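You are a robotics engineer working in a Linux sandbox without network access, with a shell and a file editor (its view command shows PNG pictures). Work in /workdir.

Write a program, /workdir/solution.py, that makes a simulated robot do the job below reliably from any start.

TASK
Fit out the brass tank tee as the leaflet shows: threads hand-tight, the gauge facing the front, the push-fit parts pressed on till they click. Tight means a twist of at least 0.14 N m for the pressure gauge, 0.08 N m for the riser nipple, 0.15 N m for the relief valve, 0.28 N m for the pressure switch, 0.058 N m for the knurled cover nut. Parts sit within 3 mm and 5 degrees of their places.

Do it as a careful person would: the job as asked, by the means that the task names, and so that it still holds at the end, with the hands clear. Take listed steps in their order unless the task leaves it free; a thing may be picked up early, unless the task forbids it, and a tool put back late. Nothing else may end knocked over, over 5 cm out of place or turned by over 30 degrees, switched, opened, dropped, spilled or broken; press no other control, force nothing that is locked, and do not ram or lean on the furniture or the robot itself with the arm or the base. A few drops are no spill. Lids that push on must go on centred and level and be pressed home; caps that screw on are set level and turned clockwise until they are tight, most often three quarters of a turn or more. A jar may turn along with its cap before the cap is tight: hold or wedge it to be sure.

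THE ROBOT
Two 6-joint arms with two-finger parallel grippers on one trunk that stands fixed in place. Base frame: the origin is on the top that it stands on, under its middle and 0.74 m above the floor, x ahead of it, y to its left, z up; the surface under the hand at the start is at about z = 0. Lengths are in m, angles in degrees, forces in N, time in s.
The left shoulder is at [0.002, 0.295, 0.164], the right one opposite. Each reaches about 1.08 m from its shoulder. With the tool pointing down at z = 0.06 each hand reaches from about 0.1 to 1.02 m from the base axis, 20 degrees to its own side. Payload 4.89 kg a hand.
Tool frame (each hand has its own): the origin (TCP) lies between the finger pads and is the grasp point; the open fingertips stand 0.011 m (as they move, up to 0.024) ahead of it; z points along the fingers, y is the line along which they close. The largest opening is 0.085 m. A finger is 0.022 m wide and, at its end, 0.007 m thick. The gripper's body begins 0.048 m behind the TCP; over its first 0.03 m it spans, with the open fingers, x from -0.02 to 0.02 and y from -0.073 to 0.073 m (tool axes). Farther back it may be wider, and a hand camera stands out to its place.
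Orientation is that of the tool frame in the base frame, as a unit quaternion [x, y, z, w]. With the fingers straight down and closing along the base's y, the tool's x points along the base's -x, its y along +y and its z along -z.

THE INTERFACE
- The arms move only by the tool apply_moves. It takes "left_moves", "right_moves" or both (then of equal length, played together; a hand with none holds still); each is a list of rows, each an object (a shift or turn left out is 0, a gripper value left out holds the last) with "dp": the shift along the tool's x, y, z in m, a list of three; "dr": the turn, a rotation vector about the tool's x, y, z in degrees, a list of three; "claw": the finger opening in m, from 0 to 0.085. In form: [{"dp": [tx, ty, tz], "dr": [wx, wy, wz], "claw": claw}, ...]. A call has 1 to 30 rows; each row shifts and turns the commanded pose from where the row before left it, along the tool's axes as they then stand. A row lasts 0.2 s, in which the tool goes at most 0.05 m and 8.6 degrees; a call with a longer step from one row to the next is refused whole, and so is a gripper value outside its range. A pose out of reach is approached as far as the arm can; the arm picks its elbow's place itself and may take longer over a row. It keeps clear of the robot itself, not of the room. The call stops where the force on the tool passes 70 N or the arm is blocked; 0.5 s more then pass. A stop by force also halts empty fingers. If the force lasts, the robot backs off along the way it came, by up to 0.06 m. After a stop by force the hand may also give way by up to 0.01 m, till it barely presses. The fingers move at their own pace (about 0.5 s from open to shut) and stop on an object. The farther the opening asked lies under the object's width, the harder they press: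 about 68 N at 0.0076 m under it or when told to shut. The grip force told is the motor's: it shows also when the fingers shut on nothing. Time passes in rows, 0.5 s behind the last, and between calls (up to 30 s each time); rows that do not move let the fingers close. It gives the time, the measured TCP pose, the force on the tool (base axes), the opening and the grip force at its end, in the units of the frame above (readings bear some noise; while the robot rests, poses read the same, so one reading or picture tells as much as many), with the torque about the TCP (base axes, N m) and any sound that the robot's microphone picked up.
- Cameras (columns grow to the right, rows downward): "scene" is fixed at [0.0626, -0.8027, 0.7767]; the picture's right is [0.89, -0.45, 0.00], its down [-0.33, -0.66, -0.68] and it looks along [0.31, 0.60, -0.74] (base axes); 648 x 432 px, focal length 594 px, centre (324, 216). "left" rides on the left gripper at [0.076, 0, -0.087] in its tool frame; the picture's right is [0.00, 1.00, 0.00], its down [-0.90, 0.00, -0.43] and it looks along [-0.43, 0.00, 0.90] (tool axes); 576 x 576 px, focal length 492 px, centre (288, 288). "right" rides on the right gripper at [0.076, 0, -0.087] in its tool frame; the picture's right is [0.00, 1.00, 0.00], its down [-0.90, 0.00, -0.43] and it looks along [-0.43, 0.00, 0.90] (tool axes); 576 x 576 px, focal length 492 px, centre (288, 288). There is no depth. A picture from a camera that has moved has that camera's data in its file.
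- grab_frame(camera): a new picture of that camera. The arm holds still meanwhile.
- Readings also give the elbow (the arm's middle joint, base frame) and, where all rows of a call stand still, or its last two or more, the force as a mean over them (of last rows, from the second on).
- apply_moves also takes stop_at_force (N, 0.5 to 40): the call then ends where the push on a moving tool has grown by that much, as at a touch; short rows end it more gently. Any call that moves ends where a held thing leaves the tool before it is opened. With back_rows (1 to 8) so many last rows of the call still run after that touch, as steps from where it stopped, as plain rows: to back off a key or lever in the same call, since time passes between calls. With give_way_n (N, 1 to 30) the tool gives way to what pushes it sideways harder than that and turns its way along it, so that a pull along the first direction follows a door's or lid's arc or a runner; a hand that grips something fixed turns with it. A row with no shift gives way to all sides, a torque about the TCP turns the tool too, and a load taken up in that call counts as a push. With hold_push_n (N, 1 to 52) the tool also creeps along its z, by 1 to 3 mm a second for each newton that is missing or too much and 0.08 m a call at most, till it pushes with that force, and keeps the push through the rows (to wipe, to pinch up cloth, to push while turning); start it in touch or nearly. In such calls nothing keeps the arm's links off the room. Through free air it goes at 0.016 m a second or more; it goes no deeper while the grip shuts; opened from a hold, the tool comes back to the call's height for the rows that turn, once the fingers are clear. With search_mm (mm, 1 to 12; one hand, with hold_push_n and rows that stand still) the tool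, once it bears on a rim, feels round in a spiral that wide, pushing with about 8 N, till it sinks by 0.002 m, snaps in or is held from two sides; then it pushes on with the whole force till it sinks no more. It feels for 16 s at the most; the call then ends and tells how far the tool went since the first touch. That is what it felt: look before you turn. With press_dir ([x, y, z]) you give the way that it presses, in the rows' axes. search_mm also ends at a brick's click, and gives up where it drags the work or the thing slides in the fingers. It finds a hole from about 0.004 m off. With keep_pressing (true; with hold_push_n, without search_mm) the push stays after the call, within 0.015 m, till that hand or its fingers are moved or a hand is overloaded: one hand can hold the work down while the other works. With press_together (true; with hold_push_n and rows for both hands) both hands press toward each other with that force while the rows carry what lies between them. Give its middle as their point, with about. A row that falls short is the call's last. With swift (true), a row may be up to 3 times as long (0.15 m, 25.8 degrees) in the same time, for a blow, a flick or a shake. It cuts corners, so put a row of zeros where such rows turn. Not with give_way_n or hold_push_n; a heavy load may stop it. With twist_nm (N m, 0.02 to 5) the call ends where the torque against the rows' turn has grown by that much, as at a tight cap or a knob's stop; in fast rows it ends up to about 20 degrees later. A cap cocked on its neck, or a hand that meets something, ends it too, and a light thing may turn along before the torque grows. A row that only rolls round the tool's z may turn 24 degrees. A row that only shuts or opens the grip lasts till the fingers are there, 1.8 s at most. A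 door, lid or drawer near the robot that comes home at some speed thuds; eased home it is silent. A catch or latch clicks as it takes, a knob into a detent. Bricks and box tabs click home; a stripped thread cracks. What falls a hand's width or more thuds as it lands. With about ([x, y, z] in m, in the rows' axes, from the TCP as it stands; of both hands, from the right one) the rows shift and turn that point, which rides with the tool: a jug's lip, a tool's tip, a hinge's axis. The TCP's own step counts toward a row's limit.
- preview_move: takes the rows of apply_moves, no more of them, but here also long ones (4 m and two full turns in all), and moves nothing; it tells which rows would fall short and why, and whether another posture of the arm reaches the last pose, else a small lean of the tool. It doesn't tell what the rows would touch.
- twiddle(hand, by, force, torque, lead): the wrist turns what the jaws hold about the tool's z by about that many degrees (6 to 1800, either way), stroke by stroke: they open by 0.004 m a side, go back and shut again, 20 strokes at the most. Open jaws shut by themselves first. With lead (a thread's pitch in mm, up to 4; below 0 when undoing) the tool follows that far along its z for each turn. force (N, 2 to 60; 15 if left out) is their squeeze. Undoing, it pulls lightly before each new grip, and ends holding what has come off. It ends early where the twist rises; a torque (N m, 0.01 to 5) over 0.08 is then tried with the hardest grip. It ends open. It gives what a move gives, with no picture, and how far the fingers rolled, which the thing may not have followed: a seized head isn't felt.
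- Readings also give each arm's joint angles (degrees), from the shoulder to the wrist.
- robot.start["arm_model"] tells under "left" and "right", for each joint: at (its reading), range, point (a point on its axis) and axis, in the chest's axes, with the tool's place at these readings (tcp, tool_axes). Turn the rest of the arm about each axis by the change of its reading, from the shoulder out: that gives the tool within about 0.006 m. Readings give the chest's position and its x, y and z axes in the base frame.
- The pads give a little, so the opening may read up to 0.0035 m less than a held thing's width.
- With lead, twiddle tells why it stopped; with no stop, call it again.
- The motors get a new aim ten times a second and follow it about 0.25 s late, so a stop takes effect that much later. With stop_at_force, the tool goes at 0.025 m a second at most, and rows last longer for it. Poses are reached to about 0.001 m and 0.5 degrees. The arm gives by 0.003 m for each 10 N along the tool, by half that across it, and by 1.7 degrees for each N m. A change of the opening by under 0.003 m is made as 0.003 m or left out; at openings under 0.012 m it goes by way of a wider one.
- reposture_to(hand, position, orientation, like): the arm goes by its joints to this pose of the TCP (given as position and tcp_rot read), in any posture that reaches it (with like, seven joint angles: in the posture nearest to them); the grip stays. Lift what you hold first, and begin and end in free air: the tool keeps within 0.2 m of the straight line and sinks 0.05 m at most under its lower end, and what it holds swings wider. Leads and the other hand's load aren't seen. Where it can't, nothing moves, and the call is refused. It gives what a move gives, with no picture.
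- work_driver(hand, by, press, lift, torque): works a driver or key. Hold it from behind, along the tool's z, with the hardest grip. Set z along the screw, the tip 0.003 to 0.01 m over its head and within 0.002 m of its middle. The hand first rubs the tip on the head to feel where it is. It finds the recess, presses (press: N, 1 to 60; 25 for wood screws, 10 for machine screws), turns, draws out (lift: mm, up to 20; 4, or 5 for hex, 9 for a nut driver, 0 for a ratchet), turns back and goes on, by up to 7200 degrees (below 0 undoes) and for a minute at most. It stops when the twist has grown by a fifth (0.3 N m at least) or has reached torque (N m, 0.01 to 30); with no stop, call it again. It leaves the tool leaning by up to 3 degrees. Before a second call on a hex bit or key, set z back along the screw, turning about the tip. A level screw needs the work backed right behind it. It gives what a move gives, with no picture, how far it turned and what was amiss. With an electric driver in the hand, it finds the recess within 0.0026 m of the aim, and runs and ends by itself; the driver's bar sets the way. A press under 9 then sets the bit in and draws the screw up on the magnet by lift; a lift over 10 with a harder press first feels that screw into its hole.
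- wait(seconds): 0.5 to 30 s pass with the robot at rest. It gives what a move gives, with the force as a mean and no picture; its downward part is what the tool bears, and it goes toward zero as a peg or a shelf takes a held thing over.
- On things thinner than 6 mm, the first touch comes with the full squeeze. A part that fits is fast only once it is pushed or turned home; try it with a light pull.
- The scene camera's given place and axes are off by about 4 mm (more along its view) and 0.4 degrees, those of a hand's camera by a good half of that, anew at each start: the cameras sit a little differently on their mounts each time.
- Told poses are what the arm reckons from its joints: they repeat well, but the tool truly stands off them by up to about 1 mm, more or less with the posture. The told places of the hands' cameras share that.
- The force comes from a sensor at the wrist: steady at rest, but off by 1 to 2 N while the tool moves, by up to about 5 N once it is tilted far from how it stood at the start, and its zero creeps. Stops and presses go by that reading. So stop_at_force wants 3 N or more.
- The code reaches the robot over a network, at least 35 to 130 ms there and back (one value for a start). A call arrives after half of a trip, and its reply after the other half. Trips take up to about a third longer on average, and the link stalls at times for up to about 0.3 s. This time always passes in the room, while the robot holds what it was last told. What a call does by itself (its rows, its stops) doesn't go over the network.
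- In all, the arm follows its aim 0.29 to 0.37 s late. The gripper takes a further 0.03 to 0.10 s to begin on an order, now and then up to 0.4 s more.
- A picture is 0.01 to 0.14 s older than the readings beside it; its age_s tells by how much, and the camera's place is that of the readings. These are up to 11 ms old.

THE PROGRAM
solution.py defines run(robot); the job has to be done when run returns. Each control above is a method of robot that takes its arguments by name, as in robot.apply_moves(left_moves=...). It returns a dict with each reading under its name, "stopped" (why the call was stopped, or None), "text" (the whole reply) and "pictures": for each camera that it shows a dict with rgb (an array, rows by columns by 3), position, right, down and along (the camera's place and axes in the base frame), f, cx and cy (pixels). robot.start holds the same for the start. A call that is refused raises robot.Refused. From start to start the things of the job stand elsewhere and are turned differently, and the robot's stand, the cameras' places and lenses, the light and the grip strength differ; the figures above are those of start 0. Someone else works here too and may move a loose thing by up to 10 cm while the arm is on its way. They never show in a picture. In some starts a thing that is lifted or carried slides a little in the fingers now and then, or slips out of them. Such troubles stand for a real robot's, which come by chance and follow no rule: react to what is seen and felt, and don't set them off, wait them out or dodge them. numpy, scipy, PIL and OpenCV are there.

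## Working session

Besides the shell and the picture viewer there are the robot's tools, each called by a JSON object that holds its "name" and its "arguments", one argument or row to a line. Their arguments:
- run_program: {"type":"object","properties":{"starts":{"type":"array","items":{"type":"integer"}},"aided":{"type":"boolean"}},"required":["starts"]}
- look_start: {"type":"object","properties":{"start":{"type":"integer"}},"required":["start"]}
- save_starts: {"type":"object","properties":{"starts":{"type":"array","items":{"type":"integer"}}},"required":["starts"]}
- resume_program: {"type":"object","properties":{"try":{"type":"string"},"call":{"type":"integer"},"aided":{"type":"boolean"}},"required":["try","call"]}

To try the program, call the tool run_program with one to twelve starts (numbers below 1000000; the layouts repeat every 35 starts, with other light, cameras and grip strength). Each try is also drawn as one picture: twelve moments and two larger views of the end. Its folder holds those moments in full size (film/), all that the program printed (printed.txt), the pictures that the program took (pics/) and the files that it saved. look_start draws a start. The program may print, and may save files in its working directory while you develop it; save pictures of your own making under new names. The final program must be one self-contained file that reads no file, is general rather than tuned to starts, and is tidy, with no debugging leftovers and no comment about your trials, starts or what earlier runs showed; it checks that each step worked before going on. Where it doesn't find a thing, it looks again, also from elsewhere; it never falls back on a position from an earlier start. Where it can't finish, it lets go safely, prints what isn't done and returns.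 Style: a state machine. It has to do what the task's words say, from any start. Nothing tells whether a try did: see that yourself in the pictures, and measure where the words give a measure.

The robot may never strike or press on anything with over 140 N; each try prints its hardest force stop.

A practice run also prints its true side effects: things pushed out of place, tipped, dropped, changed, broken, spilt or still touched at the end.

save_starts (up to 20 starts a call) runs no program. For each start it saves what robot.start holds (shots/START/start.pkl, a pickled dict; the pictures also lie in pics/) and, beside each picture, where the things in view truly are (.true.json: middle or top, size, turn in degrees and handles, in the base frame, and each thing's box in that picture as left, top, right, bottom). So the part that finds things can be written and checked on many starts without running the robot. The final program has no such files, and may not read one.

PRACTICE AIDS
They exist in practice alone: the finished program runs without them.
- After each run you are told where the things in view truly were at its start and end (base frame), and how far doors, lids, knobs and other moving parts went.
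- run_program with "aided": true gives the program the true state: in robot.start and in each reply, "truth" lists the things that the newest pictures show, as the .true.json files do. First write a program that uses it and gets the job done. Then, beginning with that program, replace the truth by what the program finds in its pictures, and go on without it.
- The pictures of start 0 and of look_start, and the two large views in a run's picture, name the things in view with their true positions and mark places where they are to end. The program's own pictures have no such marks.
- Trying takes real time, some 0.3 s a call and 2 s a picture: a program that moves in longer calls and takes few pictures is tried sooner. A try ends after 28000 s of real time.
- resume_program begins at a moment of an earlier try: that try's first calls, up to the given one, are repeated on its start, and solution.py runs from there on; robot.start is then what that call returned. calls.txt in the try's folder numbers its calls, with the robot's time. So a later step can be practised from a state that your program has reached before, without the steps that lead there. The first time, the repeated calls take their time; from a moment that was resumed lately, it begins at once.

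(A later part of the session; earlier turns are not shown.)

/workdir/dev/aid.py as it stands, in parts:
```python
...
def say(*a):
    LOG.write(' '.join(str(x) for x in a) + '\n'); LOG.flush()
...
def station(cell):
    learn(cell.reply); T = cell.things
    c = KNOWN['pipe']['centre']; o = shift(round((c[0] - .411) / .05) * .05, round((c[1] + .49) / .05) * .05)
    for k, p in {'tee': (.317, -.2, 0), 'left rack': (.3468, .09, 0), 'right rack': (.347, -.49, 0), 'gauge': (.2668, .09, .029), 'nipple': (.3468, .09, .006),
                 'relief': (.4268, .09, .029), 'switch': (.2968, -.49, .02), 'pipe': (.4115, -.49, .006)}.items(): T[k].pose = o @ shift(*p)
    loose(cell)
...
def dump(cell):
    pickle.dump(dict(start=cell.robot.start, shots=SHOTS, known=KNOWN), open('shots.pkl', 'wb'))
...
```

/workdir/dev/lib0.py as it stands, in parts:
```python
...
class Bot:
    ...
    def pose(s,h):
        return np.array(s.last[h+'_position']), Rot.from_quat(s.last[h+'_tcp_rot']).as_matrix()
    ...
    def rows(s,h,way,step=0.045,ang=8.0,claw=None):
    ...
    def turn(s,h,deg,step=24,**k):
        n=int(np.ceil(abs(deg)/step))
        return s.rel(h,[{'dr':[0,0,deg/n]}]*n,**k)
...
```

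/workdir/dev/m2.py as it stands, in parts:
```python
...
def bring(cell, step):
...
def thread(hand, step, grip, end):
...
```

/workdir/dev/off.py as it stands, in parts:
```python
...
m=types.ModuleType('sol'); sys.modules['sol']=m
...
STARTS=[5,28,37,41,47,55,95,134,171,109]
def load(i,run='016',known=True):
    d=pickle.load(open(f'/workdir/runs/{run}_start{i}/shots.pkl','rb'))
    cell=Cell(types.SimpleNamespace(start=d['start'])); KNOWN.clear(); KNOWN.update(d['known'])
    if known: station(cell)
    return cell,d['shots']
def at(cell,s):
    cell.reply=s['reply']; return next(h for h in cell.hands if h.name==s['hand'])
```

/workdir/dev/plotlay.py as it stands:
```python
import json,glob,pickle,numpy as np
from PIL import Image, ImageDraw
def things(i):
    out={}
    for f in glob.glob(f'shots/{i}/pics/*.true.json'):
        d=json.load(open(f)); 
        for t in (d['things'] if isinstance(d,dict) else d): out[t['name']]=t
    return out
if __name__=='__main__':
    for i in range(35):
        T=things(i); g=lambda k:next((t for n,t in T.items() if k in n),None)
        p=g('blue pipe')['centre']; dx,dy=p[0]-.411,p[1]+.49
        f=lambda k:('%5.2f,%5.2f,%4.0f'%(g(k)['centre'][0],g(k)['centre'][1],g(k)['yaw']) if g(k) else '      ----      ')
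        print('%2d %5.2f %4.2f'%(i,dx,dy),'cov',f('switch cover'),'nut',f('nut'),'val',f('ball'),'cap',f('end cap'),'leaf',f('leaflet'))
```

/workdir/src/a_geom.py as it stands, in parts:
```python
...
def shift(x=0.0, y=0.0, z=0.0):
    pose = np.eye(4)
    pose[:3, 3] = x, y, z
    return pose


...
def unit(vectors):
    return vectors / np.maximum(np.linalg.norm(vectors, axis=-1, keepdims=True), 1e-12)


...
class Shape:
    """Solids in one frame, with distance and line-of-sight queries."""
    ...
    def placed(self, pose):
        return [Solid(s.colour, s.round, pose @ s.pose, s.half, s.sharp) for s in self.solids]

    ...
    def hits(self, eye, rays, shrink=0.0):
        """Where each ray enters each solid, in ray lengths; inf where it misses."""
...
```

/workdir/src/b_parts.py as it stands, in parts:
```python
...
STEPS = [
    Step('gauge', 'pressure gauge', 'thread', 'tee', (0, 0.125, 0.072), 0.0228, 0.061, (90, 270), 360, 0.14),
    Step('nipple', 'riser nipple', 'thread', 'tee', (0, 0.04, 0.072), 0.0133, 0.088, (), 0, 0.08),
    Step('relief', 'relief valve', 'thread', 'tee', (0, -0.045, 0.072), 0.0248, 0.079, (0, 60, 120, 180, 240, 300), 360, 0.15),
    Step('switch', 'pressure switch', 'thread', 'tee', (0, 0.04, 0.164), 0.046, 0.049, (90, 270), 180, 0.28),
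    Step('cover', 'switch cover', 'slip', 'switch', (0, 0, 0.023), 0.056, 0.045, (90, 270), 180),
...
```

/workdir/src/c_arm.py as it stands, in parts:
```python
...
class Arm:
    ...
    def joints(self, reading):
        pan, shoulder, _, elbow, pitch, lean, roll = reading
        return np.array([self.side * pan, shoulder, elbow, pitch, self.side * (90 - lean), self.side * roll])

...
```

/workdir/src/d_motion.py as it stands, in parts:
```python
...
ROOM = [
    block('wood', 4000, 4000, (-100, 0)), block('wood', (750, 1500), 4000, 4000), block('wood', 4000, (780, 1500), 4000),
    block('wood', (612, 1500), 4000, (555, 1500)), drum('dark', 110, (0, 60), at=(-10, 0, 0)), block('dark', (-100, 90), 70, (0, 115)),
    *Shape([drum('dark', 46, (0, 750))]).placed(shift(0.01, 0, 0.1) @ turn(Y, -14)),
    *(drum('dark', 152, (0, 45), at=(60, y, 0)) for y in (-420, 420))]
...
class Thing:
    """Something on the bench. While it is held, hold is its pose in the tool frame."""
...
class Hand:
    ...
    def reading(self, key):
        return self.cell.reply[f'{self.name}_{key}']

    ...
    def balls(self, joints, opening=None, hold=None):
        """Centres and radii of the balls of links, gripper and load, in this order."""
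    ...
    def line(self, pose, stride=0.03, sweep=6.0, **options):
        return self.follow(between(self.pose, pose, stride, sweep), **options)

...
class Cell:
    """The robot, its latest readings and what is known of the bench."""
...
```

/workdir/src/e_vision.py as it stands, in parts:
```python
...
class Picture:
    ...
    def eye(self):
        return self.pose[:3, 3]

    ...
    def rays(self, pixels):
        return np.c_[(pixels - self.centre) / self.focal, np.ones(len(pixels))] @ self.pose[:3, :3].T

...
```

```bash
cd /workdir; cat dev/m2.py; cat dev/g1.py; cat dev/off.py; cat dev/fake.py
```

```text
S = {s.part: s for s in STEPS}
def pic(hand, name):
    shot(hand, name); cv2.imwrite(name + '.png', SHOTS[-1]['pic']['rgb'][..., ::-1])
def take(cell, step, hand, grip):
    T = cell.things[step.part]
    for k in range(3):
        pose = T.pose @ grip
        hand.grip(jaw_opening(step)); hand.travel(pose @ shift(z=-APPROACH), [pose]); pic(hand, step.part + '_pre')
        hand.line(pose, 0.01); hand.grip(0); pic(hand, step.part + '_in')
        if abs(hand.opening - step.width) < 0.004: break
        hand.grip(jaw_opening(step)); hand.line(pose @ shift(z=-0.2)); pic(hand, 'again'); T.pose = true_pose(step.part, KNOWN[step.part])
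    T.hold = inverse(grip); hand.load = T
    hand.line(shift(z=APPROACH) @ pose, 0.02)
def leave(hand, step, pose):
    T = hand.load; T.pose = pose; T.hold = None; hand.load = None
    hand.grip(jaw_opening(step)); hand.line(hand.pose @ shift(z=-APPROACH), 0.02); pic(hand, step.part + '_done'); info(hand, 'left', step.part)
def bring(cell, step):
    T = cell.things[step.part]; seat = cell.things[step.base].pose @ shift(*step.seat)
    o = next(iter(fitting_grips(cell, step, seat)), None)
    if o is None:
        hand, grip, place = next(righting_grips(cell, step)); say('righting', hand.name, grip[:3, 2], place[:3, 3])
        take(cell, step, hand, grip); hand.travel(shift(z=0.04) @ place @ grip, [place @ grip]); pic(hand, step.part + '_up')
        hand.line(shift(z=0.008) @ place @ grip, 0.01); hand.line(shift(z=-0.01) @ place @ grip, 0.002, stop_at_force=4); info(hand, 'set', step.part)
        leave(hand, step, place)
        o = next(iter(fitting_grips(cell, step, seat)))
    hand, grip, end = o
    take(cell, step, hand, grip)
    hand.travel(shift(z=0.07) @ end @ grip, [end @ grip]); pic(hand, step.part + '_hover'); info(hand, 'hover', step.part)
    return hand, grip, end
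def touch(hand, step, goal, high):
    hand.line(shift(z=high) @ goal, 0.01); hand.line(shift(z=-0.015) @ goal, 0.002, stop_at_force=4); pic(hand, step.part + '_touch'); info(hand, 'touch', step.part)

def spin(hand, deg, step, **o):
    n = int(np.ceil(abs(deg) / step)); return hand.follow(np.array([hand.pose @ turn(Z, deg * (i + 1) / n) for i in range(n)]), **o)
def thread(hand, step, grip, end):
    k = step.part; goal = end @ grip; touch(hand, step, goal, 0.018)
    for tries in range(3):
        hand.follow([hand.pose] * 3, hold_push_n=8, search_mm=4); info(hand, 'search', k); hand.pose = hand.measured
        r0 = hand.joints[5]; st = spin(hand, -10, 1, twist_nm=0.12); info(hand, f'probe {hand.joints[5] - r0:.1f}', k)
        if st: break
        spin(hand, 10, 5)
    turned = hand.joints[5] - r0; period = 360 // len(step.jaws) if step.jaws else 10
    while True:
        fast = 1080 - 40 - turned > 1; r = hand.joints[5]; span = min(166 - r, 1080 - 40 - turned if fast else 90)
        st = spin(hand, span, 16 if fast else 3, twist_nm=max(0.25, 2.5 * step.twist)); turned += hand.joints[5] - r; info(hand, f'stroke {turned:.0f}', k)
        if st or turned > 1500: break
        if hand.joints[5] > 160:
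            back = (hand.joints[5] + 166) // period * period; lift = 0.032 * (k == 'switch')
            hand.grip(0.07 if k in ('gauge', 'switch') else step.width + 0.014)
            P = shift(z=0.0045 * max(0, 1 - turned / 1080)) @ goal; P = P @ turn(Z, rotation_vector(inverse(P) @ hand.pose)[2])
            hand.pose = hand.measured; hand.line(shift(z=lift) @ P)
            spin(hand, -back / 2, 20); spin(hand, -back / 2, 20)
            if lift: hand.line(shift(z=-lift) @ hand.pose)
            hand.grip(0)
    shot(hand, 'x'); info(hand, 'tight', k)
    if k == 'nut':
        spin(hand, -36, 6); out = []
        for i in range(22):
            hand.follow([hand.pose @ turn(Z, 3)] * 3); out.append(hand.reading('moment')[2])
        say(out); shot(hand, 'x'); info(hand, 'over', k)
def run(robot):
    cell = Cell(robot); station(cell); T = cell.things
    for step in STEPS:
        k = step.part; hand, grip, end = bring(cell, step)
        if step.joint == 'thread': thread(hand, step, grip, end)
        elif step.joint == 'slip':
            touch(hand, step, end @ grip, 0.045); hand.follow([hand.pose] * 3, hold_push_n=8, search_mm=4); shot(hand, 'x'); info(hand, 'search', k); hand.pose = hand.measured
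        else:
            touch(hand, step, end @ grip, 0.035)
            hand.follow([hand.pose] * 3, hold_push_n=15, search_mm=4); shot(hand, 'x'); info(hand, 'search', k); hand.pose = hand.measured
            hand.grip(jaw_opening(step)); top = {'valve': .082, 'pipe': .11, 'cap': .031}[k]; w = {'valve': .019, 'pipe': .011, 'cap': 0}[k]
            P = end @ shift(z=top + fingertip(w) - step.hold) @ grip; hand.pose = hand.measured
            hand.line(shift(z=0.012) @ P); hand.grip(w); hand.line(shift(z=-0.005) @ P, 0.002, stop_at_force=4); info(hand, 'tip', k)
            for f in (20, 30, 40, 50):
                hand.follow([hand.pose] * 6, hold_push_n=f); info(hand, f'push{f}', k)
            hand.pose = hand.measured; hand.line(shift(z=0.02) @ P)
        leave(hand, step, end)
    dump(cell)
def run(robot):
    cell = Cell(robot); station(cell); L, R = cell.hands; t0 = time.time()
    for hand in cell.hands: hand.grip(0.085)
    for x, y in [(.45, .45), (.15, .4), (.15, .1), (.42, .1), (.42, -.25), (.15, -.2), (.15, -.55), (.45, -.58)]:
        h = view(cell, (x, y, 0), 0.52, tilts=(15, 0, -15))
        if h: shot(h, 'survey')
    loose(cell); say('survey', cell.reply['t'], time.time() - t0)
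    for k in ('cover', 'nut', 'valve', 'cap', 'switch', 'pipe', 'gauge', 'nipple', 'relief'):
        T = cell.things[k]
        if T.pose is None: say('unseen', k); continue
        c = apply(T.pose, T.shape.skin(0.012)[0].mean(0))
        h = view(cell, c, 0.22, without=[T]) or view(cell, c, 0.3, without=[T], tilts=(0, -20, -35))
        if h: shot(h, k)
    for hand, y in ((L, .04), (R, -.045)):
        for yaw in (0, 90, 180, 270):
            if view(cell, apply(cell.things['tee'].pose, [0, y, .078]), 0.22, [hand], [yaw], (0, -10, 10)): shot(hand, 'tee')
    say('end', cell.reply['t'], time.time() - t0); dump(cell)
"""Offline access to gathered pictures."""
import sys,pickle,glob,types,os
m=types.ModuleType('sol'); sys.modules['sol']=m
for f in sorted(glob.glob('/workdir/src/[a-f]_*.py')): exec(compile(open(f).read(),f,'exec'),m.__dict__)
_c=os.getcwd(); os.makedirs('/tmp/fk',exist_ok=True); os.chdir('/tmp/fk'); exec(open('/workdir/dev/aid.py').read(),m.__dict__); os.chdir(_c)
globals().update({k:v for k,v in m.__dict__.items() if not k.startswith('__')})
from meas import save
STARTS=[5,28,37,41,47,55,95,134,171,109]
def load(i,run='016',known=True):
    d=pickle.load(open(f'/workdir/runs/{run}_start{i}/shots.pkl','rb'))
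    cell=Cell(types.SimpleNamespace(start=d['start'])); KNOWN.clear(); KNOWN.update(d['known'])
    if known: station(cell)
    return cell,d['shots']
def at(cell,s):
    cell.reply=s['reply']; return next(h for h in cell.hands if h.name==s['hand'])
"""Kinematic stand-in for the robot: tests the planner offline."""
import sys,pickle,json,glob,os,time,traceback,numpy as np
sys.path.insert(0,'/workdir/dev')
import plotlay
from scipy.spatial.transform import Rotation
class Fake:
    class Refused(Exception): pass
    def __init__(s,i,G):
        s.G=G; s.start=pickle.load(open(f'/workdir/shots/{i}/start.pkl','rb')); cwd=os.getcwd(); os.chdir('/workdir'); T=plotlay.things(i); os.chdir(cwd)
        f=f'/workdir/dev/layouts.json'
        if os.path.exists(f): T={**json.load(open(f)).get(str(i),{}),**T}
        s.start['truth']=list(T.values()); s.r=dict(s.start); s.n=0
        s.A={h:G['Arm'](s.start['arm_model'][h],np.array(s.start['chest position'])) for h in('left','right')}
        s.P={h:s.A[h].forward(s.A[h].joints(s.r[h+'_joint angles']))[0][0] for h in s.A}
    def apply_moves(s,**k):
        G=s.G; s.n+=1
        for h in s.A:
            rows=k.get(h+'_moves') or []
            assert len(rows)<=30
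            for r in rows:
                dp,dr=np.array(r.get('dp',[0,0,0.])),np.array(r.get('dr',[0,0,0.]))
                if np.linalg.norm(dp)>.05 or np.linalg.norm(dr)>(24 if np.abs(dr[:2]).max()<1e-6 and np.abs(dp).max()<1e-6 else 8.6): raise s.Refused(f'long row {dp} {dr}')
                s.P[h]=s.P[h]@G['shift'](*dp)@G['turn'](dr,1); s.r['t']=round(s.r['t']+.2,1)
                if 'claw' in r: s.r[h+'_grip_width']=r['claw'] or 0.034
            old=G['JOINT_RANGE'].copy(); G['JOINT_RANGE'][0]-=4; G['JOINT_RANGE'][1]+=4
            q=s.A[h].solve(s.P[h])[0]; G['JOINT_RANGE'][:]=old; assert not np.isnan(q).any(),'unreachable'
            sd=s.A[h].side; s.r[h+'_joint angles']=[sd*q[0],q[1],0,q[2],q[3],90-sd*q[4],sd*q[5]]
            s.r[h+'_position']=s.P[h][:3,3].round(4).tolist(); s.r[h+'_tcp_rot']=Rotation.from_matrix(s.P[h][:3,:3]).as_quat().tolist()
        s.r['t']=round(s.r['t']+.5,1); s.r['stopped']=None; return dict(s.r)
    def grab_frame(s,camera): return {'pictures':{camera:{'rgb':np.zeros((4,4,3),np.uint8)}},'truth':s.start['truth']}
if __name__=='__main__':
    os.makedirs('/tmp/fk',exist_ok=True); os.chdir('/tmp/fk')
    for i in map(int,sys.argv[1:]):
        G={'__name__':'sol'}; import types; m=types.ModuleType('sol'); sys.modules['sol']=m; G=m.__dict__
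        exec(compile(open('/workdir/solution.py').read(),'/workdir/solution.py','exec'),G); G['dump']=lambda c:0
        t=time.time(); r=Fake(i,G)
        try: G['run'](r); res='ok'
        except Exception as e: res=traceback.format_exc()[-300:] if not isinstance(e,G['Setback']) else repr(e)
        print(i,res,r.n,r.r['t'],round(time.time()-t,1),'|',open('log.txt').read().replace('\n','; ')[:300])
```

View /workdir/start0/pics/000_scene.png

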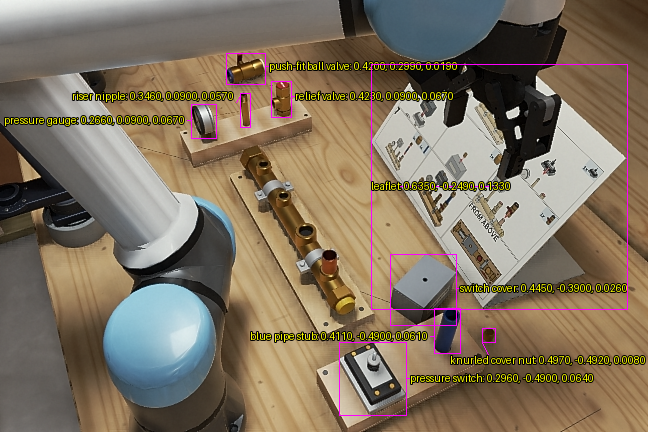

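```bash
cd /workdir; cat dev/meas.py | head -30; cat dev/mont.py; cat dev/ov.py; cat last.sh lg.sh mk.sh; ls runs | tail -30; cat > /tmp/v1.py <<'E'
import sys; sys.path.insert(0,'/workdir/dev')
from off import *
cell,shots=load(5)
ims=[cv2.resize(s['pic']['rgb'],None,fx=.66,fy=.66,interpolation=cv2.INTER_AREA) for s in shots[:12]]
print([s['tag'] for s in shots])
cv2.imwrite('/workdir/viz/m.png',np.vstack([np.hstack(ims[i:i+4]) for i in (0,4,8)])[...,::-1])
E
python /tmp/v1.py
```

```text
import pickle,cv2,numpy as np
from scipy.spatial.transform import Rotation as Rot
from ba import load
CAL=pickle.load(open('/workdir/dev/cal0.pkl','rb'))
def L(n,d='runs/005_start0/',x=None):
    p=load('/workdir/'+d+n+'.pkl')
    if x is None: x=CAL['left'] if n[0] in 'LVCT' else np.array([-0.15,0.13,-0.25,-0.2,0,0])
    p['c']=p['c']+p['R']@(x[3:6]/1000); p['R']=p['R']@Rot.from_rotvec(x[:3],degrees=True).as_matrix(); return p
def proj(p,X):
    q=(X-p['c'])@p['R']; return q[...,:2]/q[...,2:]*p['f']+np.array([p['cx'],p['cy']])-0.5
def ortho(p,o,u,v,w,h,s=6,grid=10,gam=0.7):
    """plane through o; u right, v up; w,h half extents in mm"""
    o=np.array(o,float);u=np.array(u,float);v=np.array(v,float)
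    a,b=np.meshgrid((np.arange(2*w*s)-w*s)/s,-(np.arange(2*h*s)-h*s)/s)
    uv=proj(p,o+a[...,None]*u/1000+b[...,None]*v/1000).astype(np.float32)
    im=cv2.remap(p['rgb'],uv[...,0],uv[...,1],cv2.INTER_CUBIC); im=(255*(im/255.)**gam).astype(np.uint8)
    ov=im.copy()
    for k in range(-(w//grid)*grid,w+1,grid):
        cv2.line(ov,((k+w)*s,0),((k+w)*s,2*h*s),(0,255,255),1); cv2.putText(im,str(k),((k+w)*s+2,12),0,0.4,(255,255,255))
    for k in range(-(h//grid)*grid,h+1,grid):
        cv2.line(ov,(0,(h-k)*s),(2*w*s,(h-k)*s),(0,255,255),1); cv2.putText(im,str(k),(2,(h-k)*s-2),0,0.4,(255,255,255))
    return cv2.addWeighted(im,0.7,ov,0.3,0)
def save(ims,cols,out='/workdir/viz/m.png'):
    h=max(i.shape[0] for i in ims);w=max(i.shape[1] for i in ims)
    W=np.zeros((h*((len(ims)+cols-1)//cols),w*cols,3),np.uint8)
    for k,i in enumerate(ims): W[h*(k//cols):h*(k//cols)+i.shape[0],w*(k%cols):w*(k%cols)+i.shape[1]]=i
    cv2.imwrite(out,W[...,::-1])
import sys
from PIL import Image, ImageDraw
def mont(files,out,cols=3,scale=1.0,rot=False,crop=None):
    ims=[]
    for f in files:
        im=Image.open(f).convert('RGB')
        if crop: im=im.crop(crop)
        if rot: im=im.rotate(180)
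        if scale!=1: im=im.resize((int(im.width*scale),int(im.height*scale)),Image.LANCZOS)
        ImageDraw.Draw(im).text((3,3),f[-28:],fill=(255,0,0),font_size=14)
        ims.append(im)
    w=max(i.width for i in ims);h=max(i.height for i in ims)
    W=Image.new('RGB',(w*min(cols,len(ims)),h*((len(ims)+cols-1)//cols)))
    for k,i in enumerate(ims): W.paste(i,(w*(k%cols),h*(k//cols)))
    W.save(out)
if __name__=='__main__':
    import argparse
    a=argparse.ArgumentParser(); a.add_argument('files',nargs='+'); a.add_argument('-o',default='viz/m.png'); a.add_argument('-c',type=int,default=3); a.add_argument('-s',type=float,default=1); a.add_argument('-r',action='store_true'); a.add_argument('--crop',type=int,nargs=4)
    a=a.parse_args(); mont(a.files,a.o,a.c,a.s,a.r,a.crop)
import sys,pickle; sys.path.insert(0,'/workdir/dev')
for f in('a_geom','b_parts'): exec(open(f'/workdir/src/{f}.py').read())
import meas
POSES={'tee':shift(.317,-.2,0),'left rack':shift(.3468,.09,0),'right rack':shift(.347,-.49,0),'gauge':shift(.2668,.09,.029),'nipple':shift(.3468,.09,.006),'relief':shift(.4268,.09,.029),
 'switch':shift(.2968,-.49,.020),'pipe':shift(.4115,-.49,.006),'cover':shift(.445,-.39,0)@turn(Z,112),'nut':shift(.497,-.492,0),'cap':shift(.136,-.108,0),
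 'valve':shift(.4216,.2906,.017)@turn(Z,5)@turn(X,12)@turn(Y,-90)@turn(Z,-90)@shift(z=-.041)}
def crop(n,name,pad=25,size=400,gam=0.7,names=None):
    p=meas.L(n); S=Shape(SHAPES[name].placed(POSES[name])); uv=meas.proj(p,S.outline(p['c'],0.001)[0])
    lo,hi=np.clip(uv.min(0)-pad,0,576),np.clip(uv.max(0)+pad,0,576); c=(lo+hi)/2; h=(hi-lo).max()/2; k=size/2/h
    M=np.array([[-k,0,size/2+k*c[0]],[0,-k,size/2+k*c[1]]])
    im=cv2.warpAffine((255*(p['rgb']/255.)**gam).astype(np.uint8),M,(size,size),flags=cv2.INTER_CUBIC)
    if names: S=Shape(sum([SHAPES[m].placed(POSES[m]) for m in names],[])); uv=meas.proj(p,S.outline(p['c'],0.002)[0])
    for u in uv@M[:,:2].T+M[:,2]:
        if 0<=u.min() and u.max()<size-1: im[int(u[1]+.5),int(u[0]+.5)]=(0,255,255)
    cv2.putText(im,n,(3,14),0,0.5,(255,0,255)); return im
if __name__=='__main__':
    size=int(sys.argv[1]); cols=int(sys.argv[2])
    meas.save([crop(a.split(':')[0],a.split(':')[1].replace('_',' '),size=size) for a in sys.argv[3:]],cols)
#!/bin/bash
ls -d /workdir/runs/* | sort | tail -1
#!/bin/bash
cat ${1:-$(/workdir/last.sh)}/log.txt | sed 's/the commanded pose.*//; s/stopped in row/row/; s/(left hand)//; s/(right hand)//; s/ \[\]$//; s/, /,/g' | cut -c1-${2:-260}
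#!/bin/bash
cd /workdir; cat src/[a-f]_*.py dev/aid.py "$@" > solution.py; python3 -m py_compile solution.py
002_start1
004_start0
005_start0
006_start0
007_start0
008_start0
009_start0
010_start0
011_start0
011_start1
011_start35
012_start0
012_start2
012_start35
013_start0
014_start28
014_start5
015_start5
016_start109
016_start134
016_start171
016_start28
016_start37
016_start41
016_start47
016_start5
016_start55
016_start95
017_start1
018_start1
['survey', 'survey', 'survey', 'survey', 'survey', 'survey', 'survey', 'survey', 'cover', 'nut', 'valve', 'cap', 'switch', 'pipe', 'gauge', 'nipple', 'relief', 'tee', 'tee', 'tee', 'tee', 'tee', 'tee', 'tee', 'tee']
```

View /workdir/viz/m.png

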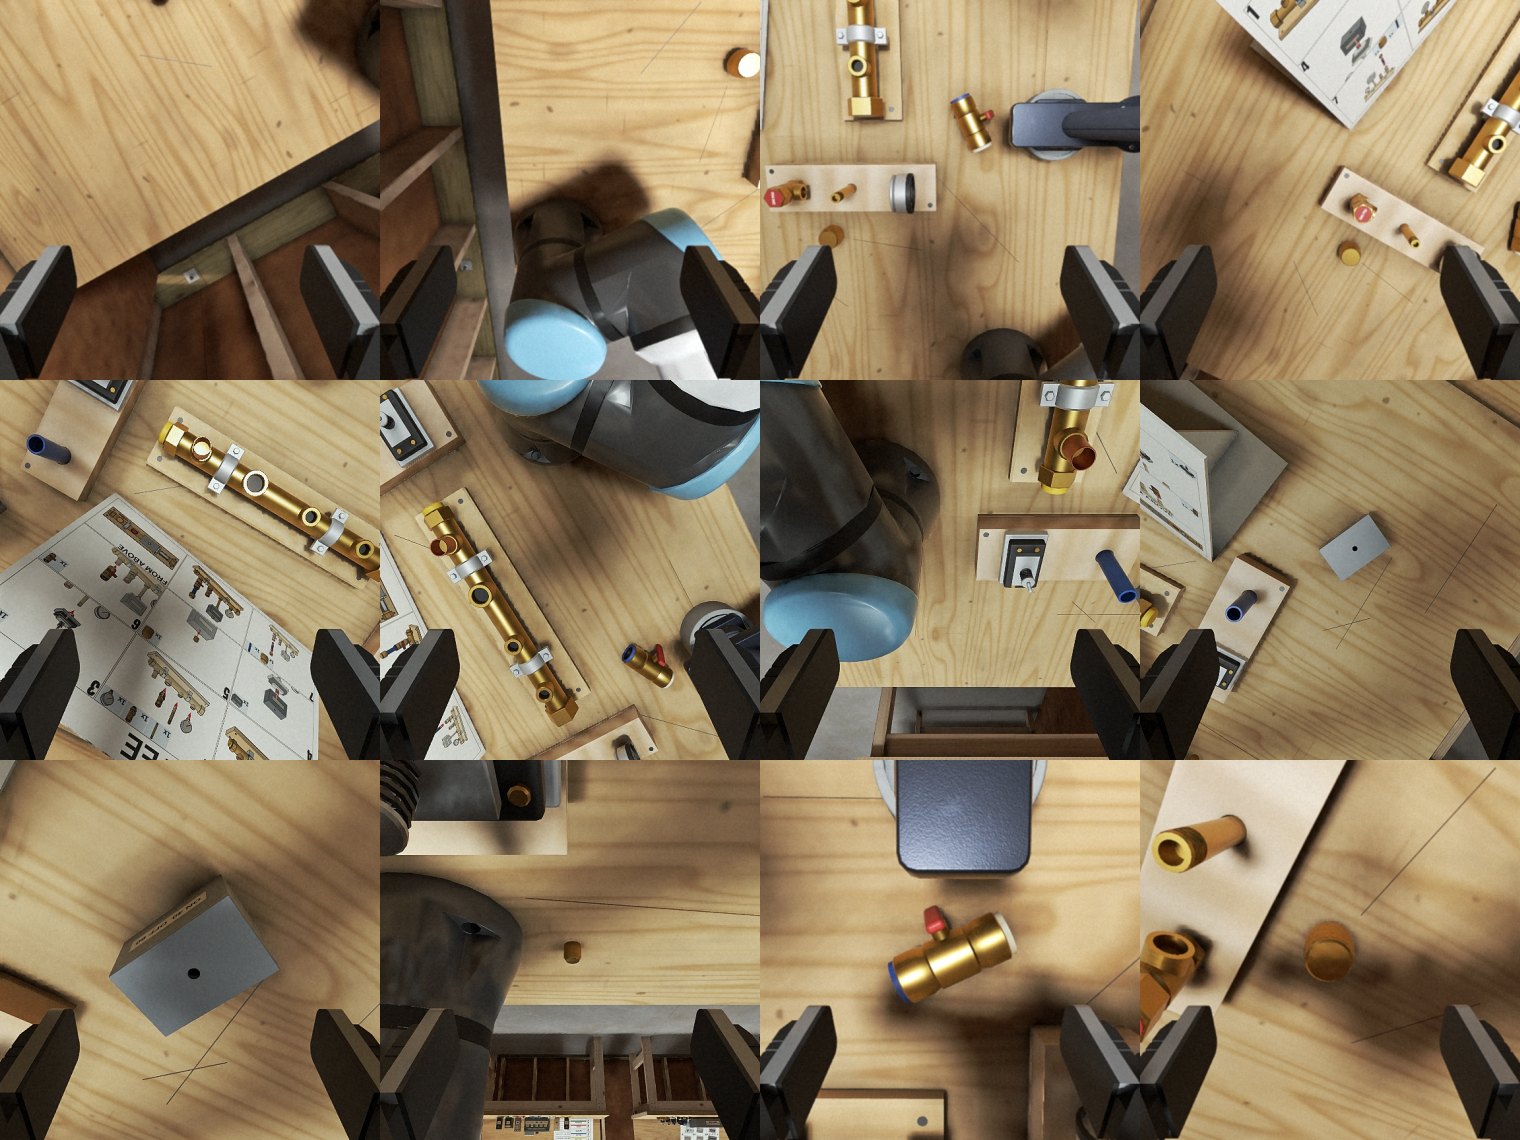

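```bash
cd /workdir; ./lg.sh runs/018_start1 150 | head -14; cat > dev/m3.py <<'E'
exec_src = None
E
python - <<'E'
s=open('/workdir/dev/m2.py').read()
s=s[:s.index('def run(robot)')]
s+='''
def run(robot):
    cell = Cell(robot); station(cell); T = cell.things; step = STEPS[0]
    hand, grip, end = bring(cell, step); goal = end @ grip
    send = hand.send; total = [hand.pose.copy()]
    def logged(rows, **o):
        for r in rows: total[0] = total[0] @ shift(*r.get('dp', (0, 0, 0))) @ turn(r.get('dr', (0, 0, 0)), 1)
        st = send(rows, **o); m = hand.measured
        if st: total[0] = m
        f = lambda p: ((p[:3, 3] - goal[:3, 3]) * 1000).round(1)
        say('   ', len(rows), rows[0].get('claw', ''), 'm', f(m), 'sum', f(total[0]), 'bel', f(hand.pose), 'tilt', (m[:2, 2] * 57).round(1), 'roll', hand.joints[5], 'F', hand.reading('ft_force'), hand.reading('moment'), 'STOP' * bool(st))
        return st
    hand.send = logged
    thread(hand, step, grip, end)
'''
open('/workdir/dev/m3.py','w').write(s)
E
./mk.sh dev/m3.py
```

```text
hover t=18.3 p=[0.317,0.0749,0.2025] yaw=90.1 F=[0.1,0.4,-0.8] M=[-0.05,0.03,-0.01] w=0.0227 | [0.317,0.075,0.179] y-90 t0 [0.141,0.217] |  
touch t=22.8 p=[0.3167,0.0749,0.1375] yaw=90.1 F=[-0.4,-0.6,0.1] M=[0.01,0.05,0.01] w=0.0227 | [0.316,0.075,0.114] y-90 t0 [0.076,0.152] | the force o
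search t=27.9 p=[0.3166,0.0749,0.1375] yaw=90.1 F=[-0.6,1.0,-0.4] M=[0.1,-0.03,0.02] w=0.0227 | [0.316,0.075,0.114] y-90 t0 [0.076,0.152] | it sank an
probe -3.0 t=29.5 p=[0.3167,0.0749,0.1375] yaw=93.1 F=[-0.8,-0.3,0.1] M=[0.04,-0.11,-0.02] w=0.0227 | [0.316,0.075,0.114] y-87 t0 [0.076,0.152] | the 
stroke 208 t=32.9 p=[0.3158,0.0755,0.1367] yaw=-117.6 F=[-1.3,3.6,-2.3] M=[-0.32,0.08,0.03] w=0.0227 | [0.316,0.075,0.113] y62 t0 [0.075,0.151] |  
stroke 388 t=43.6 p=[0.3163,0.0745,0.1369] yaw=-117.3 F=[-3.6,0.5,0.7] M=[-0.22,0.12,0.03] w=0.0227 | [0.316,0.075,0.112] y-117 t0 [0.074,0.15] |  
stroke 568 t=54.4 p=[0.315,0.0742,0.1355] yaw=-117.2 F=[-8.4,-3.5,0.2] M=[-0.08,0.11,-0.01] w=0.0227 | [0.316,0.075,0.112] y63 t0 [0.074,0.15] |  
stroke 748 t=65.1 p=[0.3154,0.0726,0.136] yaw=-117.3 F=[-18.2,-13.1,4.3] M=[0.18,-0.02,0.05] w=0.0227 | [0.316,0.075,0.111] y-117 t0 [0.073,0.149] |  
stroke 928 t=77.0 p=[0.3134,0.0707,0.1338] yaw=-117.3 F=[-27.4,-29.0,5.8] M=[-0.25,0.27,0.07] w=0.0227 | [0.316,0.075,0.11] y63 t0 [0.072,0.148] |  
stroke 1002 t=86.9 p=[0.3421,0.0783,0.139] yaw=-13.6 F=[12.6,-3.8,-0.2] M=[-0.12,-0.27,0.1] w=0.0272 | [0.316,0.076,0.11] y18 t0 [0.072,0.148] | the t
tight t=86.9 p=[0.3421,0.0783,0.139] yaw=-13.6 F=[12.6,-3.8,-0.2] M=[-0.12,-0.27,0.1] w=0.0272 | [0.316,0.076,0.11] y18 t0 [0.072,0.148] | the torque 
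left t=91.3 p=[0.3337,0.0769,0.2229] yaw=-14.0 F=[0.2,-0.7,-0.5] M=[0.12,0.03,-0.01] w=0.0493 | [0.316,0.076,0.11] y12 t0 [0.072,0.148] |  
hover t=106.5 p=[0.3168,-0.0104,0.2304] yaw=104.8 F=[-0.8,-0.8,-0.4] M=[0.13,-0.12,0.0] w=0.0134 | [0.317,-0.01,0.192] y-45 t0 [0.141,0.243] |  
touch t=111.0 p=[0.3159,-0.0099,0.1654] yaw=104.8 F=[0.2,-1.6,0.8] M=[0.15,0.13,0.0] w=0.0134 | [0.316,-0.01,0.127] y-44 t0 [0.076,0.177] | the force 
```

{"name": "run_program", "arguments": {
  "starts": [1],
  "aided": true
}}

```text
start 1: the program ran to its end; ended at 90 s after 49 calls; force stops 0; side effects: tt gauge is still touched; picture: runs/019_start1/film.png
truly, at the start (base frame, m): switch cover middle [0.368, -0.483, 0.026], turned -74.0 degrees; pressure gauge middle [0.266, 0.24, 0.067], turned -90.0 degrees; relief valve middle [0.423, 0.24, 0.067], turned -90.0 degrees; riser nipple middle [0.346, 0.24, 0.057], turned -90.0 degrees; pressure switch middle [0.296, -0.34, 0.064], turned -90.0 degrees; knurled cover nut middle [0.438, -0.264, 0.008], turned -61.0 degrees; push-fit ball valve middle [0.547, 0.218, 0.019], turned -117.0 degrees; blue pipe stub middle [0.411, -0.34, 0.061], turned -90.0 degrees; push-fit end cap middle [0.422, 0.009, 0.016], turned 33.0 degrees; leaflet middle [0.578, -0.143, 0.133], turned -92.0 degrees
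truly, at the end (base frame, m): switch cover middle [0.368, -0.483, 0.026], turned -74.0 degrees; pressure gauge middle [0.316, 0.075, 0.11], turned -90.0 degrees; relief valve middle [0.423, 0.24, 0.067], turned -90.0 degrees; riser nipple middle [0.346, 0.24, 0.057], turned -90.0 degrees; pressure switch middle [0.296, -0.34, 0.064], turned -90.0 degrees; push-fit ball valve middle [0.547, 0.218, 0.019], turned -117.0 degrees; blue pipe stub middle [0.411, -0.34, 0.061], turned -90.0 degrees; push-fit end cap middle [0.422, 0.009, 0.016], turned 33.0 degrees; leaflet middle [0.578, -0.143, 0.133], turned -92.0 degrees
```

```bash
cd /workdir; ./lg.sh "" 170 | grep -v '^[a-z]' | head -40
```

```text
    7  m [-0.6 -0.3 18.1] sum [ 0.  0. 18.] bel [ 0.  0. 18.] tilt [-0.2  0.3] roll -41.5 F [-0.2,-0.5,-0.7] [0.07,-0.02,0.0] 
    17  m [-0.6 -0.3  4.3] sum [-0.6 -0.3  4.3] bel [  0.   0. -15.] tilt [ 0.1 -0.1] roll -41.3 F [-0.5,-0.3,0.7] [0.05,-0.03,0.0] STOP
    3  m [-0.6 -0.3  4.3] sum [-0.6 -0.3  4.3] bel [-0.6 -0.3  4.3] tilt [ 0.1 -0.1] roll -41.4 F [-0.5,1.1,1.2] [-0.01,0.0,0.03] STOP
    10  m [-0.6 -0.3  4.3] sum [-0.6 -0.3  4.3] bel [-0.6 -0.3  4.3] tilt [ 0.1 -0.1] roll -44.3 F [-0.9,-0.6,0.6] [0.07,-0.13,-0.01] STOP
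    14  m [-1.3  0.6  3.5] sum [-0.6 -0.3  4.3] bel [-0.6 -0.3  4.3] tilt [0.  0.2] roll 166.1 F [-1.5,1.9,-2.7] [0.35,0.02,0.02] 
    1 0.07 m [-0.5  0.1  4.3] sum [-0.6 -0.3  4.3] bel [-0.6 -0.3  4.3] tilt [0.3 0. ] roll 165.8 F [-0.1,-0.3,0.4] [0.04,0.0,0.0] 
    2  m [ 0.4 -0.6  3.1] sum [-0.1 -0.4  3.6] bel [0.  0.  3.6] tilt [-0.2 -0.3] roll 166.2 F [-1.0,-1.0,0.1] [0.14,-0.13,0.0] 
    6  m [ 0.1 -0.6  3.7] sum [-0.1 -0.4  3.6] bel [ 0.1 -0.2  3.5] tilt [-0.2 -0.2] roll 75.9 F [-0.2,-0.8,-0.3] [0.11,-0.02,-0.01] 
    6  m [ 0.1 -0.6  3.7] sum [-0.1 -0.4  3.6] bel [ 0.1 -0.3  3.5] tilt [ 0.1 -0.2] roll -13.7 F [-0.7,-1.2,0.3] [0.18,-0.1,-0.01] 
    1 0.0 m [-1.5  0.3  3.7] sum [-0.1 -0.4  3.6] bel [ 0.1 -0.4  3.6] tilt [-0.1  0.1] roll -13.8 F [-6.6,2.6,0.8] [-0.02,-0.28,-0.01] 
    12  m [-0.4 -0.2  3.2] sum [-0.1 -0.4  3.6] bel [ 0.1 -0.4  3.6] tilt [0.1 0.1] roll 165.9 F [-1.9,2.3,0.3] [0.15,-0.14,0.01] 
    1 0.07 m [-0.1 -0.7  3.4] sum [-0.1 -0.4  3.6] bel [ 0.1 -0.4  3.6] tilt [-0.2 -0.1] roll 165.9 F [0.6,-1.0,-0.7] [0.13,0.08,-0.01] 
    2  m [ 0.7 -0.1  3.3] sum [-0.   0.3  3.1] bel [0.  0.  2.9] tilt [-0.2 -0.3] roll 165.9 F [-0.3,-1.6,-0.2] [0.23,-0.04,-0.01] 
    6  m [0.1 0.4 3.4] sum [-0.   0.3  3.1] bel [ 0.2 -0.   3. ] tilt [0.  0.1] roll 75.8 F [-0.5,-1.3,0.0] [0.19,-0.06,0.0] 
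    6  m [0.  0.4 3.2] sum [-0.   0.3  3.1] bel [0.2 0.1 3.1] tilt [ 0.3 -0.2] roll -14.1 F [0.0,-0.6,0.0] [0.07,0.0,0.01] 
    1 0.0 m [-0.2  0.4  3.3] sum [-0.   0.3  3.1] bel [0.1 0.2 3.1] tilt [0. 0.] roll -14.2 F [-1.4,-0.4,0.2] [0.22,0.06,0.01] 
    12  m [-1.7 -0.   2.7] sum [-0.   0.3  3.1] bel [0.1 0.2 3.1] tilt [-0.1  0.1] roll 166.1 F [-7.5,-2.5,1.1] [0.1,-0.11,0.01] 
    1 0.07 m [-1.7 -0.   2.6] sum [-0.   0.3  3.1] bel [0.1 0.2 3.1] tilt [0.1 0.1] roll 165.9 F [-0.4,-0.9,0.5] [0.13,-0.07,-0.01] 
    2  m [ 2.1 -0.1  2.5] sum [1.7 0.3 2.7] bel [0.  0.  2.1] tilt [0. 0.] roll 165.6 F [-0.4,-1.1,-0.2] [0.18,-0.05,-0.01] 
    6  m [ 1.9 -0.   2.5] sum [1.7 0.3 2.7] bel [ 0.6 -0.   2.2] tilt [0.  0.1] roll 75.9 F [0.1,-1.4,-0.2] [0.2,0.03,0.0] 
    6  m [ 1.9 -0.   2.4] sum [1.7 0.3 2.7] bel [ 1.  -0.   2.3] tilt [-0.1  0.1] roll -14.2 F [-0.8,-0.4,0.4] [0.04,-0.11,0.0] 
    1 0.0 m [-0.7  1.5  2.7] sum [1.7 0.3 2.7] bel [ 1.3 -0.   2.3] tilt [-0.4  0.3] roll -14.1 F [-6.2,2.7,1.2] [0.15,0.16,-0.02] 
    12  m [-1.4 -1.2  2.2] sum [1.7 0.3 2.7] bel [ 1.3 -0.   2.3] tilt [ 0.1 -0.1] roll 166.0 F [-7.8,-7.9,0.4] [0.24,-0.05,0.03] 
    1 0.07 m [-1.4 -1.2  2.1] sum [1.7 0.3 2.7] bel [ 1.3 -0.   2.3] tilt [ 0.1 -0.1] roll 166.1 F [0.4,-0.8,0.4] [0.13,0.06,0.0] 
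    2  m [3.7 1.3 1.8] sum [3.1 1.5 1.9] bel [0.  0.  1.4] tilt [ 0.1 -0.1] roll 165.8 F [-0.1,-0.4,-0.3] [0.05,-0.02,-0.01] 
    6  m [3.5 1.3 1.8] sum [3.1 1.5 1.9] bel [3.7 1.3 1.8] tilt [0.1 0.2] roll 76.0 F [-0.7,-0.5,0.0] [0.07,-0.1,-0.01] 
    6  m [3.5 1.3 2.1] sum [3.1 1.5 1.9] bel [3.6 1.3 1.8] tilt [-0.3  0.2] roll -14.0 F [-0.6,-0.6,0.3] [0.09,-0.08,-0.01] 
    1 0.0 m [1.2 2.7 2.8] sum [3.1 1.5 1.9] bel [3.6 1.3 1.9] tilt [-0.3  0.2] roll -13.8 F [-7.3,3.1,1.4] [0.04,-0.06,-0.04] 
    12  m [-2.7 -2.3  2. ] sum [3.1 1.5 1.9] bel [3.6 1.3 1.9] tilt [-0.4 -0.2] roll 165.7 F [-20.0,-15.5,4.2] [0.14,-0.03,0.04] 
    1 0.07 m [-2.7 -2.3  2. ] sum [3.1 1.5 1.9] bel [-2.7 -2.3  2. ] tilt [-0.4 -0.2] roll 165.8 F [0.0,-0.8,0.3] [0.12,0.0,-0.01] 
    2  m [6.3 4.2 0.6] sum [5.8 3.8 0.6] bel [0.  0.  0.6] tilt [0.2 0.3] roll 165.7 F [-0.2,-0.2,0.8] [0.03,-0.03,0.0] 
    6  m [6.  4.1 0.5] sum [5.8 3.8 0.6] bel [6.3 4.2 0.6] tilt [0.2 0.3] roll 75.7 F [0.1,-0.7,0.6] [0.08,0.01,0.01] 
    6  m [5.9 4.1 0.4] sum [5.8 3.8 0.6] bel [6.2 4.2 0.6] tilt [0.2 0.4] roll -14.2 F [-0.1,-0.1,-0.3] [0.02,0.01,-0.02] 
    1 0.0 m [2.1 6.3 1.3] sum [5.8 3.8 0.6] bel [6.1 4.1 0.5] tilt [-0.   0.5] roll -13.8 F [-9.2,7.9,1.2] [0.25,0.18,-0.09] 
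    8  m [ 4.  -4.7  0.7] sum [5.8 3.8 0.6] bel [6.1 4.1 0.5] tilt [ 0.1 -0.6] roll 98.1 F [-7.3,-32.8,5.8] [0.03,0.01,0.22] 
    23  m [-0.3 -5.9  0.4] sum [-0.3 -5.9  0.4] bel [ 4.  -4.7  0.7] tilt [-0.3 -1.4] roll 139.1 F [-0.7,-0.7,0.4] [0.15,-0.07,0.08] STOP
```

```bash
cd /workdir; cat > dev/col.py <<'E'
import sys; sys.path.insert(0,'/workdir/dev')
from off import *
import off
def label(cell,s,P):
    """per-pixel (quarter res) label by ray casting"""
    g=np.stack(np.meshgrid(np.arange(0,576,2.),np.arange(0,576,2.)),-1).reshape(-1,2); rays=P.rays(g)
    best=np.full(len(g),np.inf); lab=np.full(len(g),'',object)
    t=-P.eye[2]/rays[:,2]; X_=P.eye+rays*t[:,None]; tee=cell.things['tee'].pose[:3,3]
    on=(t>0)&(abs(X_[:,0]-tee[0]-.07)<.40)&(abs(X_[:,1]-tee[1]-0)<.68); best[on]=t[on]; lab[on]='table'
    for T in list(cell.things.values())+[Thing('room',Shape(ROOM[4:]),np.eye(4))]:
        if T.pose is None: continue
        for so in T.shape.placed(T.pose):
            h=Shape([so]).hits(P.eye,rays)[0]; m=h<best; best[m]=h[m]; lab[m]=T.name+':'+so.colour
    for hand in cell.hands:
        c,r=hand.balls(hand.joints); c=c[0]-P.eye; u=unit(rays); r=r*1.25+.004
        for ci,ri in zip(c,r):
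            if np.linalg.norm(ci)<ri: continue
            a=u@ci; m=(a>0)&(ci@ci-a*a<ri*ri)&(a/np.linalg.norm(rays,axis=1)<best+.05); lab[m]='robot'
    return lab.reshape(288,288)
if __name__=='__main__':
    out=[]
    for i in STARTS:
        cell,shots=load(i)
        for k,s in enumerate(shots[:17]):
            at(cell,s); P=Picture(s['pic']); lab=label(cell,s,P); im=P.image[::2,::2]; d={}
            for n in set(lab.ravel()):
                m=cv2.erode((lab==n).astype(np.uint8),np.ones((3,3)))>0
                px=im[m]; 
                if len(px): d[n]=px[np.random.permutation(len(px))[:3000]]
            out.append((i,k,s['tag'],s['hand'],d))
    pickle.dump(out,open('/tmp/col.pkl','wb'))
E
time python dev/col.py; cat > /tmp/p.py <<'E'
import pickle,numpy as np,cv2
D=pickle.load(open('/tmp/col.pkl','rb'))
names=['table','nut:brass','cap:brass','valve:brass','cover:grey','tee:brass','left rack:wood','valve:red','valve:blue','pipe:blue','leaflet:white','gauge:steel']
W=[]
for n in names:
    im=np.zeros((260,360,3),np.uint8)
    for i,k,tag,h,d in D:
        if n in d and 'table' in d and len(d['table'])>500:
            L=np.log(d['table']+8); lum=L.mean(1); ref=np.median(L[lum>np.median(lum)],0)
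            px=d[n][:150]; q=np.log(px+8)-ref
            x=(q[:,0]+q[:,1])/2; y=q[:,2]-x
            u=np.clip((x+2.5)*110,0,359).astype(int); v=np.clip(130-y*80,0,259).astype(int); im[v,u]=np.clip(px*1.2+30,0,255)
    for yy in(-1,-.5,0,.5,1): cv2.line(im,(0,int(130-yy*80)),(360,int(130-yy*80)),(60,60,60))
    for xx in(-2,-1,0): cv2.line(im,(int((xx+2.5)*110),0),(int((xx+2.5)*110),260),(60,60,60))
    cv2.putText(im,n,(3,14),0,.5,(255,255,255)); W.append(im)
cv2.imwrite('/workdir/viz/m.png',np.vstack([np.hstack(W[i:i+4]) for i in(0,4,8)])[...,::-1])
for i in sorted({d[0] for d in D}):
    print(i,[ (h[0],np.median(d['table'],0).round().astype(int).tolist()) for j,k,t,h,d in D if j==i and k in(2,5,9,11) and 'table' in d])
E
python /tmp/p.py
```

```text
5 [('l', [191, 167, 121]), ('r', [168, 144, 100]), ('r', [148, 119, 82]), ('l', [176, 147, 101])]
28 [('l', [195, 172, 129]), ('r', [212, 181, 132]), ('r', [206, 171, 118]), ('l', [158, 124, 85])]
37 [('l', [158, 132, 94]), ('r', [136, 113, 80]), ('r', [124, 96, 70]), ('l', [132, 105, 77])]
41 [('l', [200, 166, 119]), ('r', [176, 157, 118]), ('r', [110, 90, 69]), ('l', [174, 139, 96])]
47 [('l', [216, 181, 133]), ('r', [201, 171, 127]), ('r', [181, 147, 104]), ('l', [183, 149, 106])]
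55 [('l', [173, 150, 109]), ('r', [191, 158, 116]), ('r', [161, 122, 90]), ('l', [157, 130, 93])]
95 [('l', [195, 167, 122]), ('r', [196, 159, 111]), ('r', [94, 71, 51]), ('l', [175, 147, 104])]
109 [('l', [214, 183, 135]), ('r', [162, 135, 99]), ('r', [159, 128, 91]), ('r', [159, 129, 94])]
134 [('l', [181, 153, 113]), ('r', [158, 132, 94]), ('r', [163, 132, 92]), ('l', [183, 147, 105])]
171 [('l', [180, 157, 119]), ('r', [166, 135, 97]), ('r', [175, 141, 100]), ('r', [155, 122, 88])]
real	2m40.513s
user	4m54.352s
sys	0m1.106s
```

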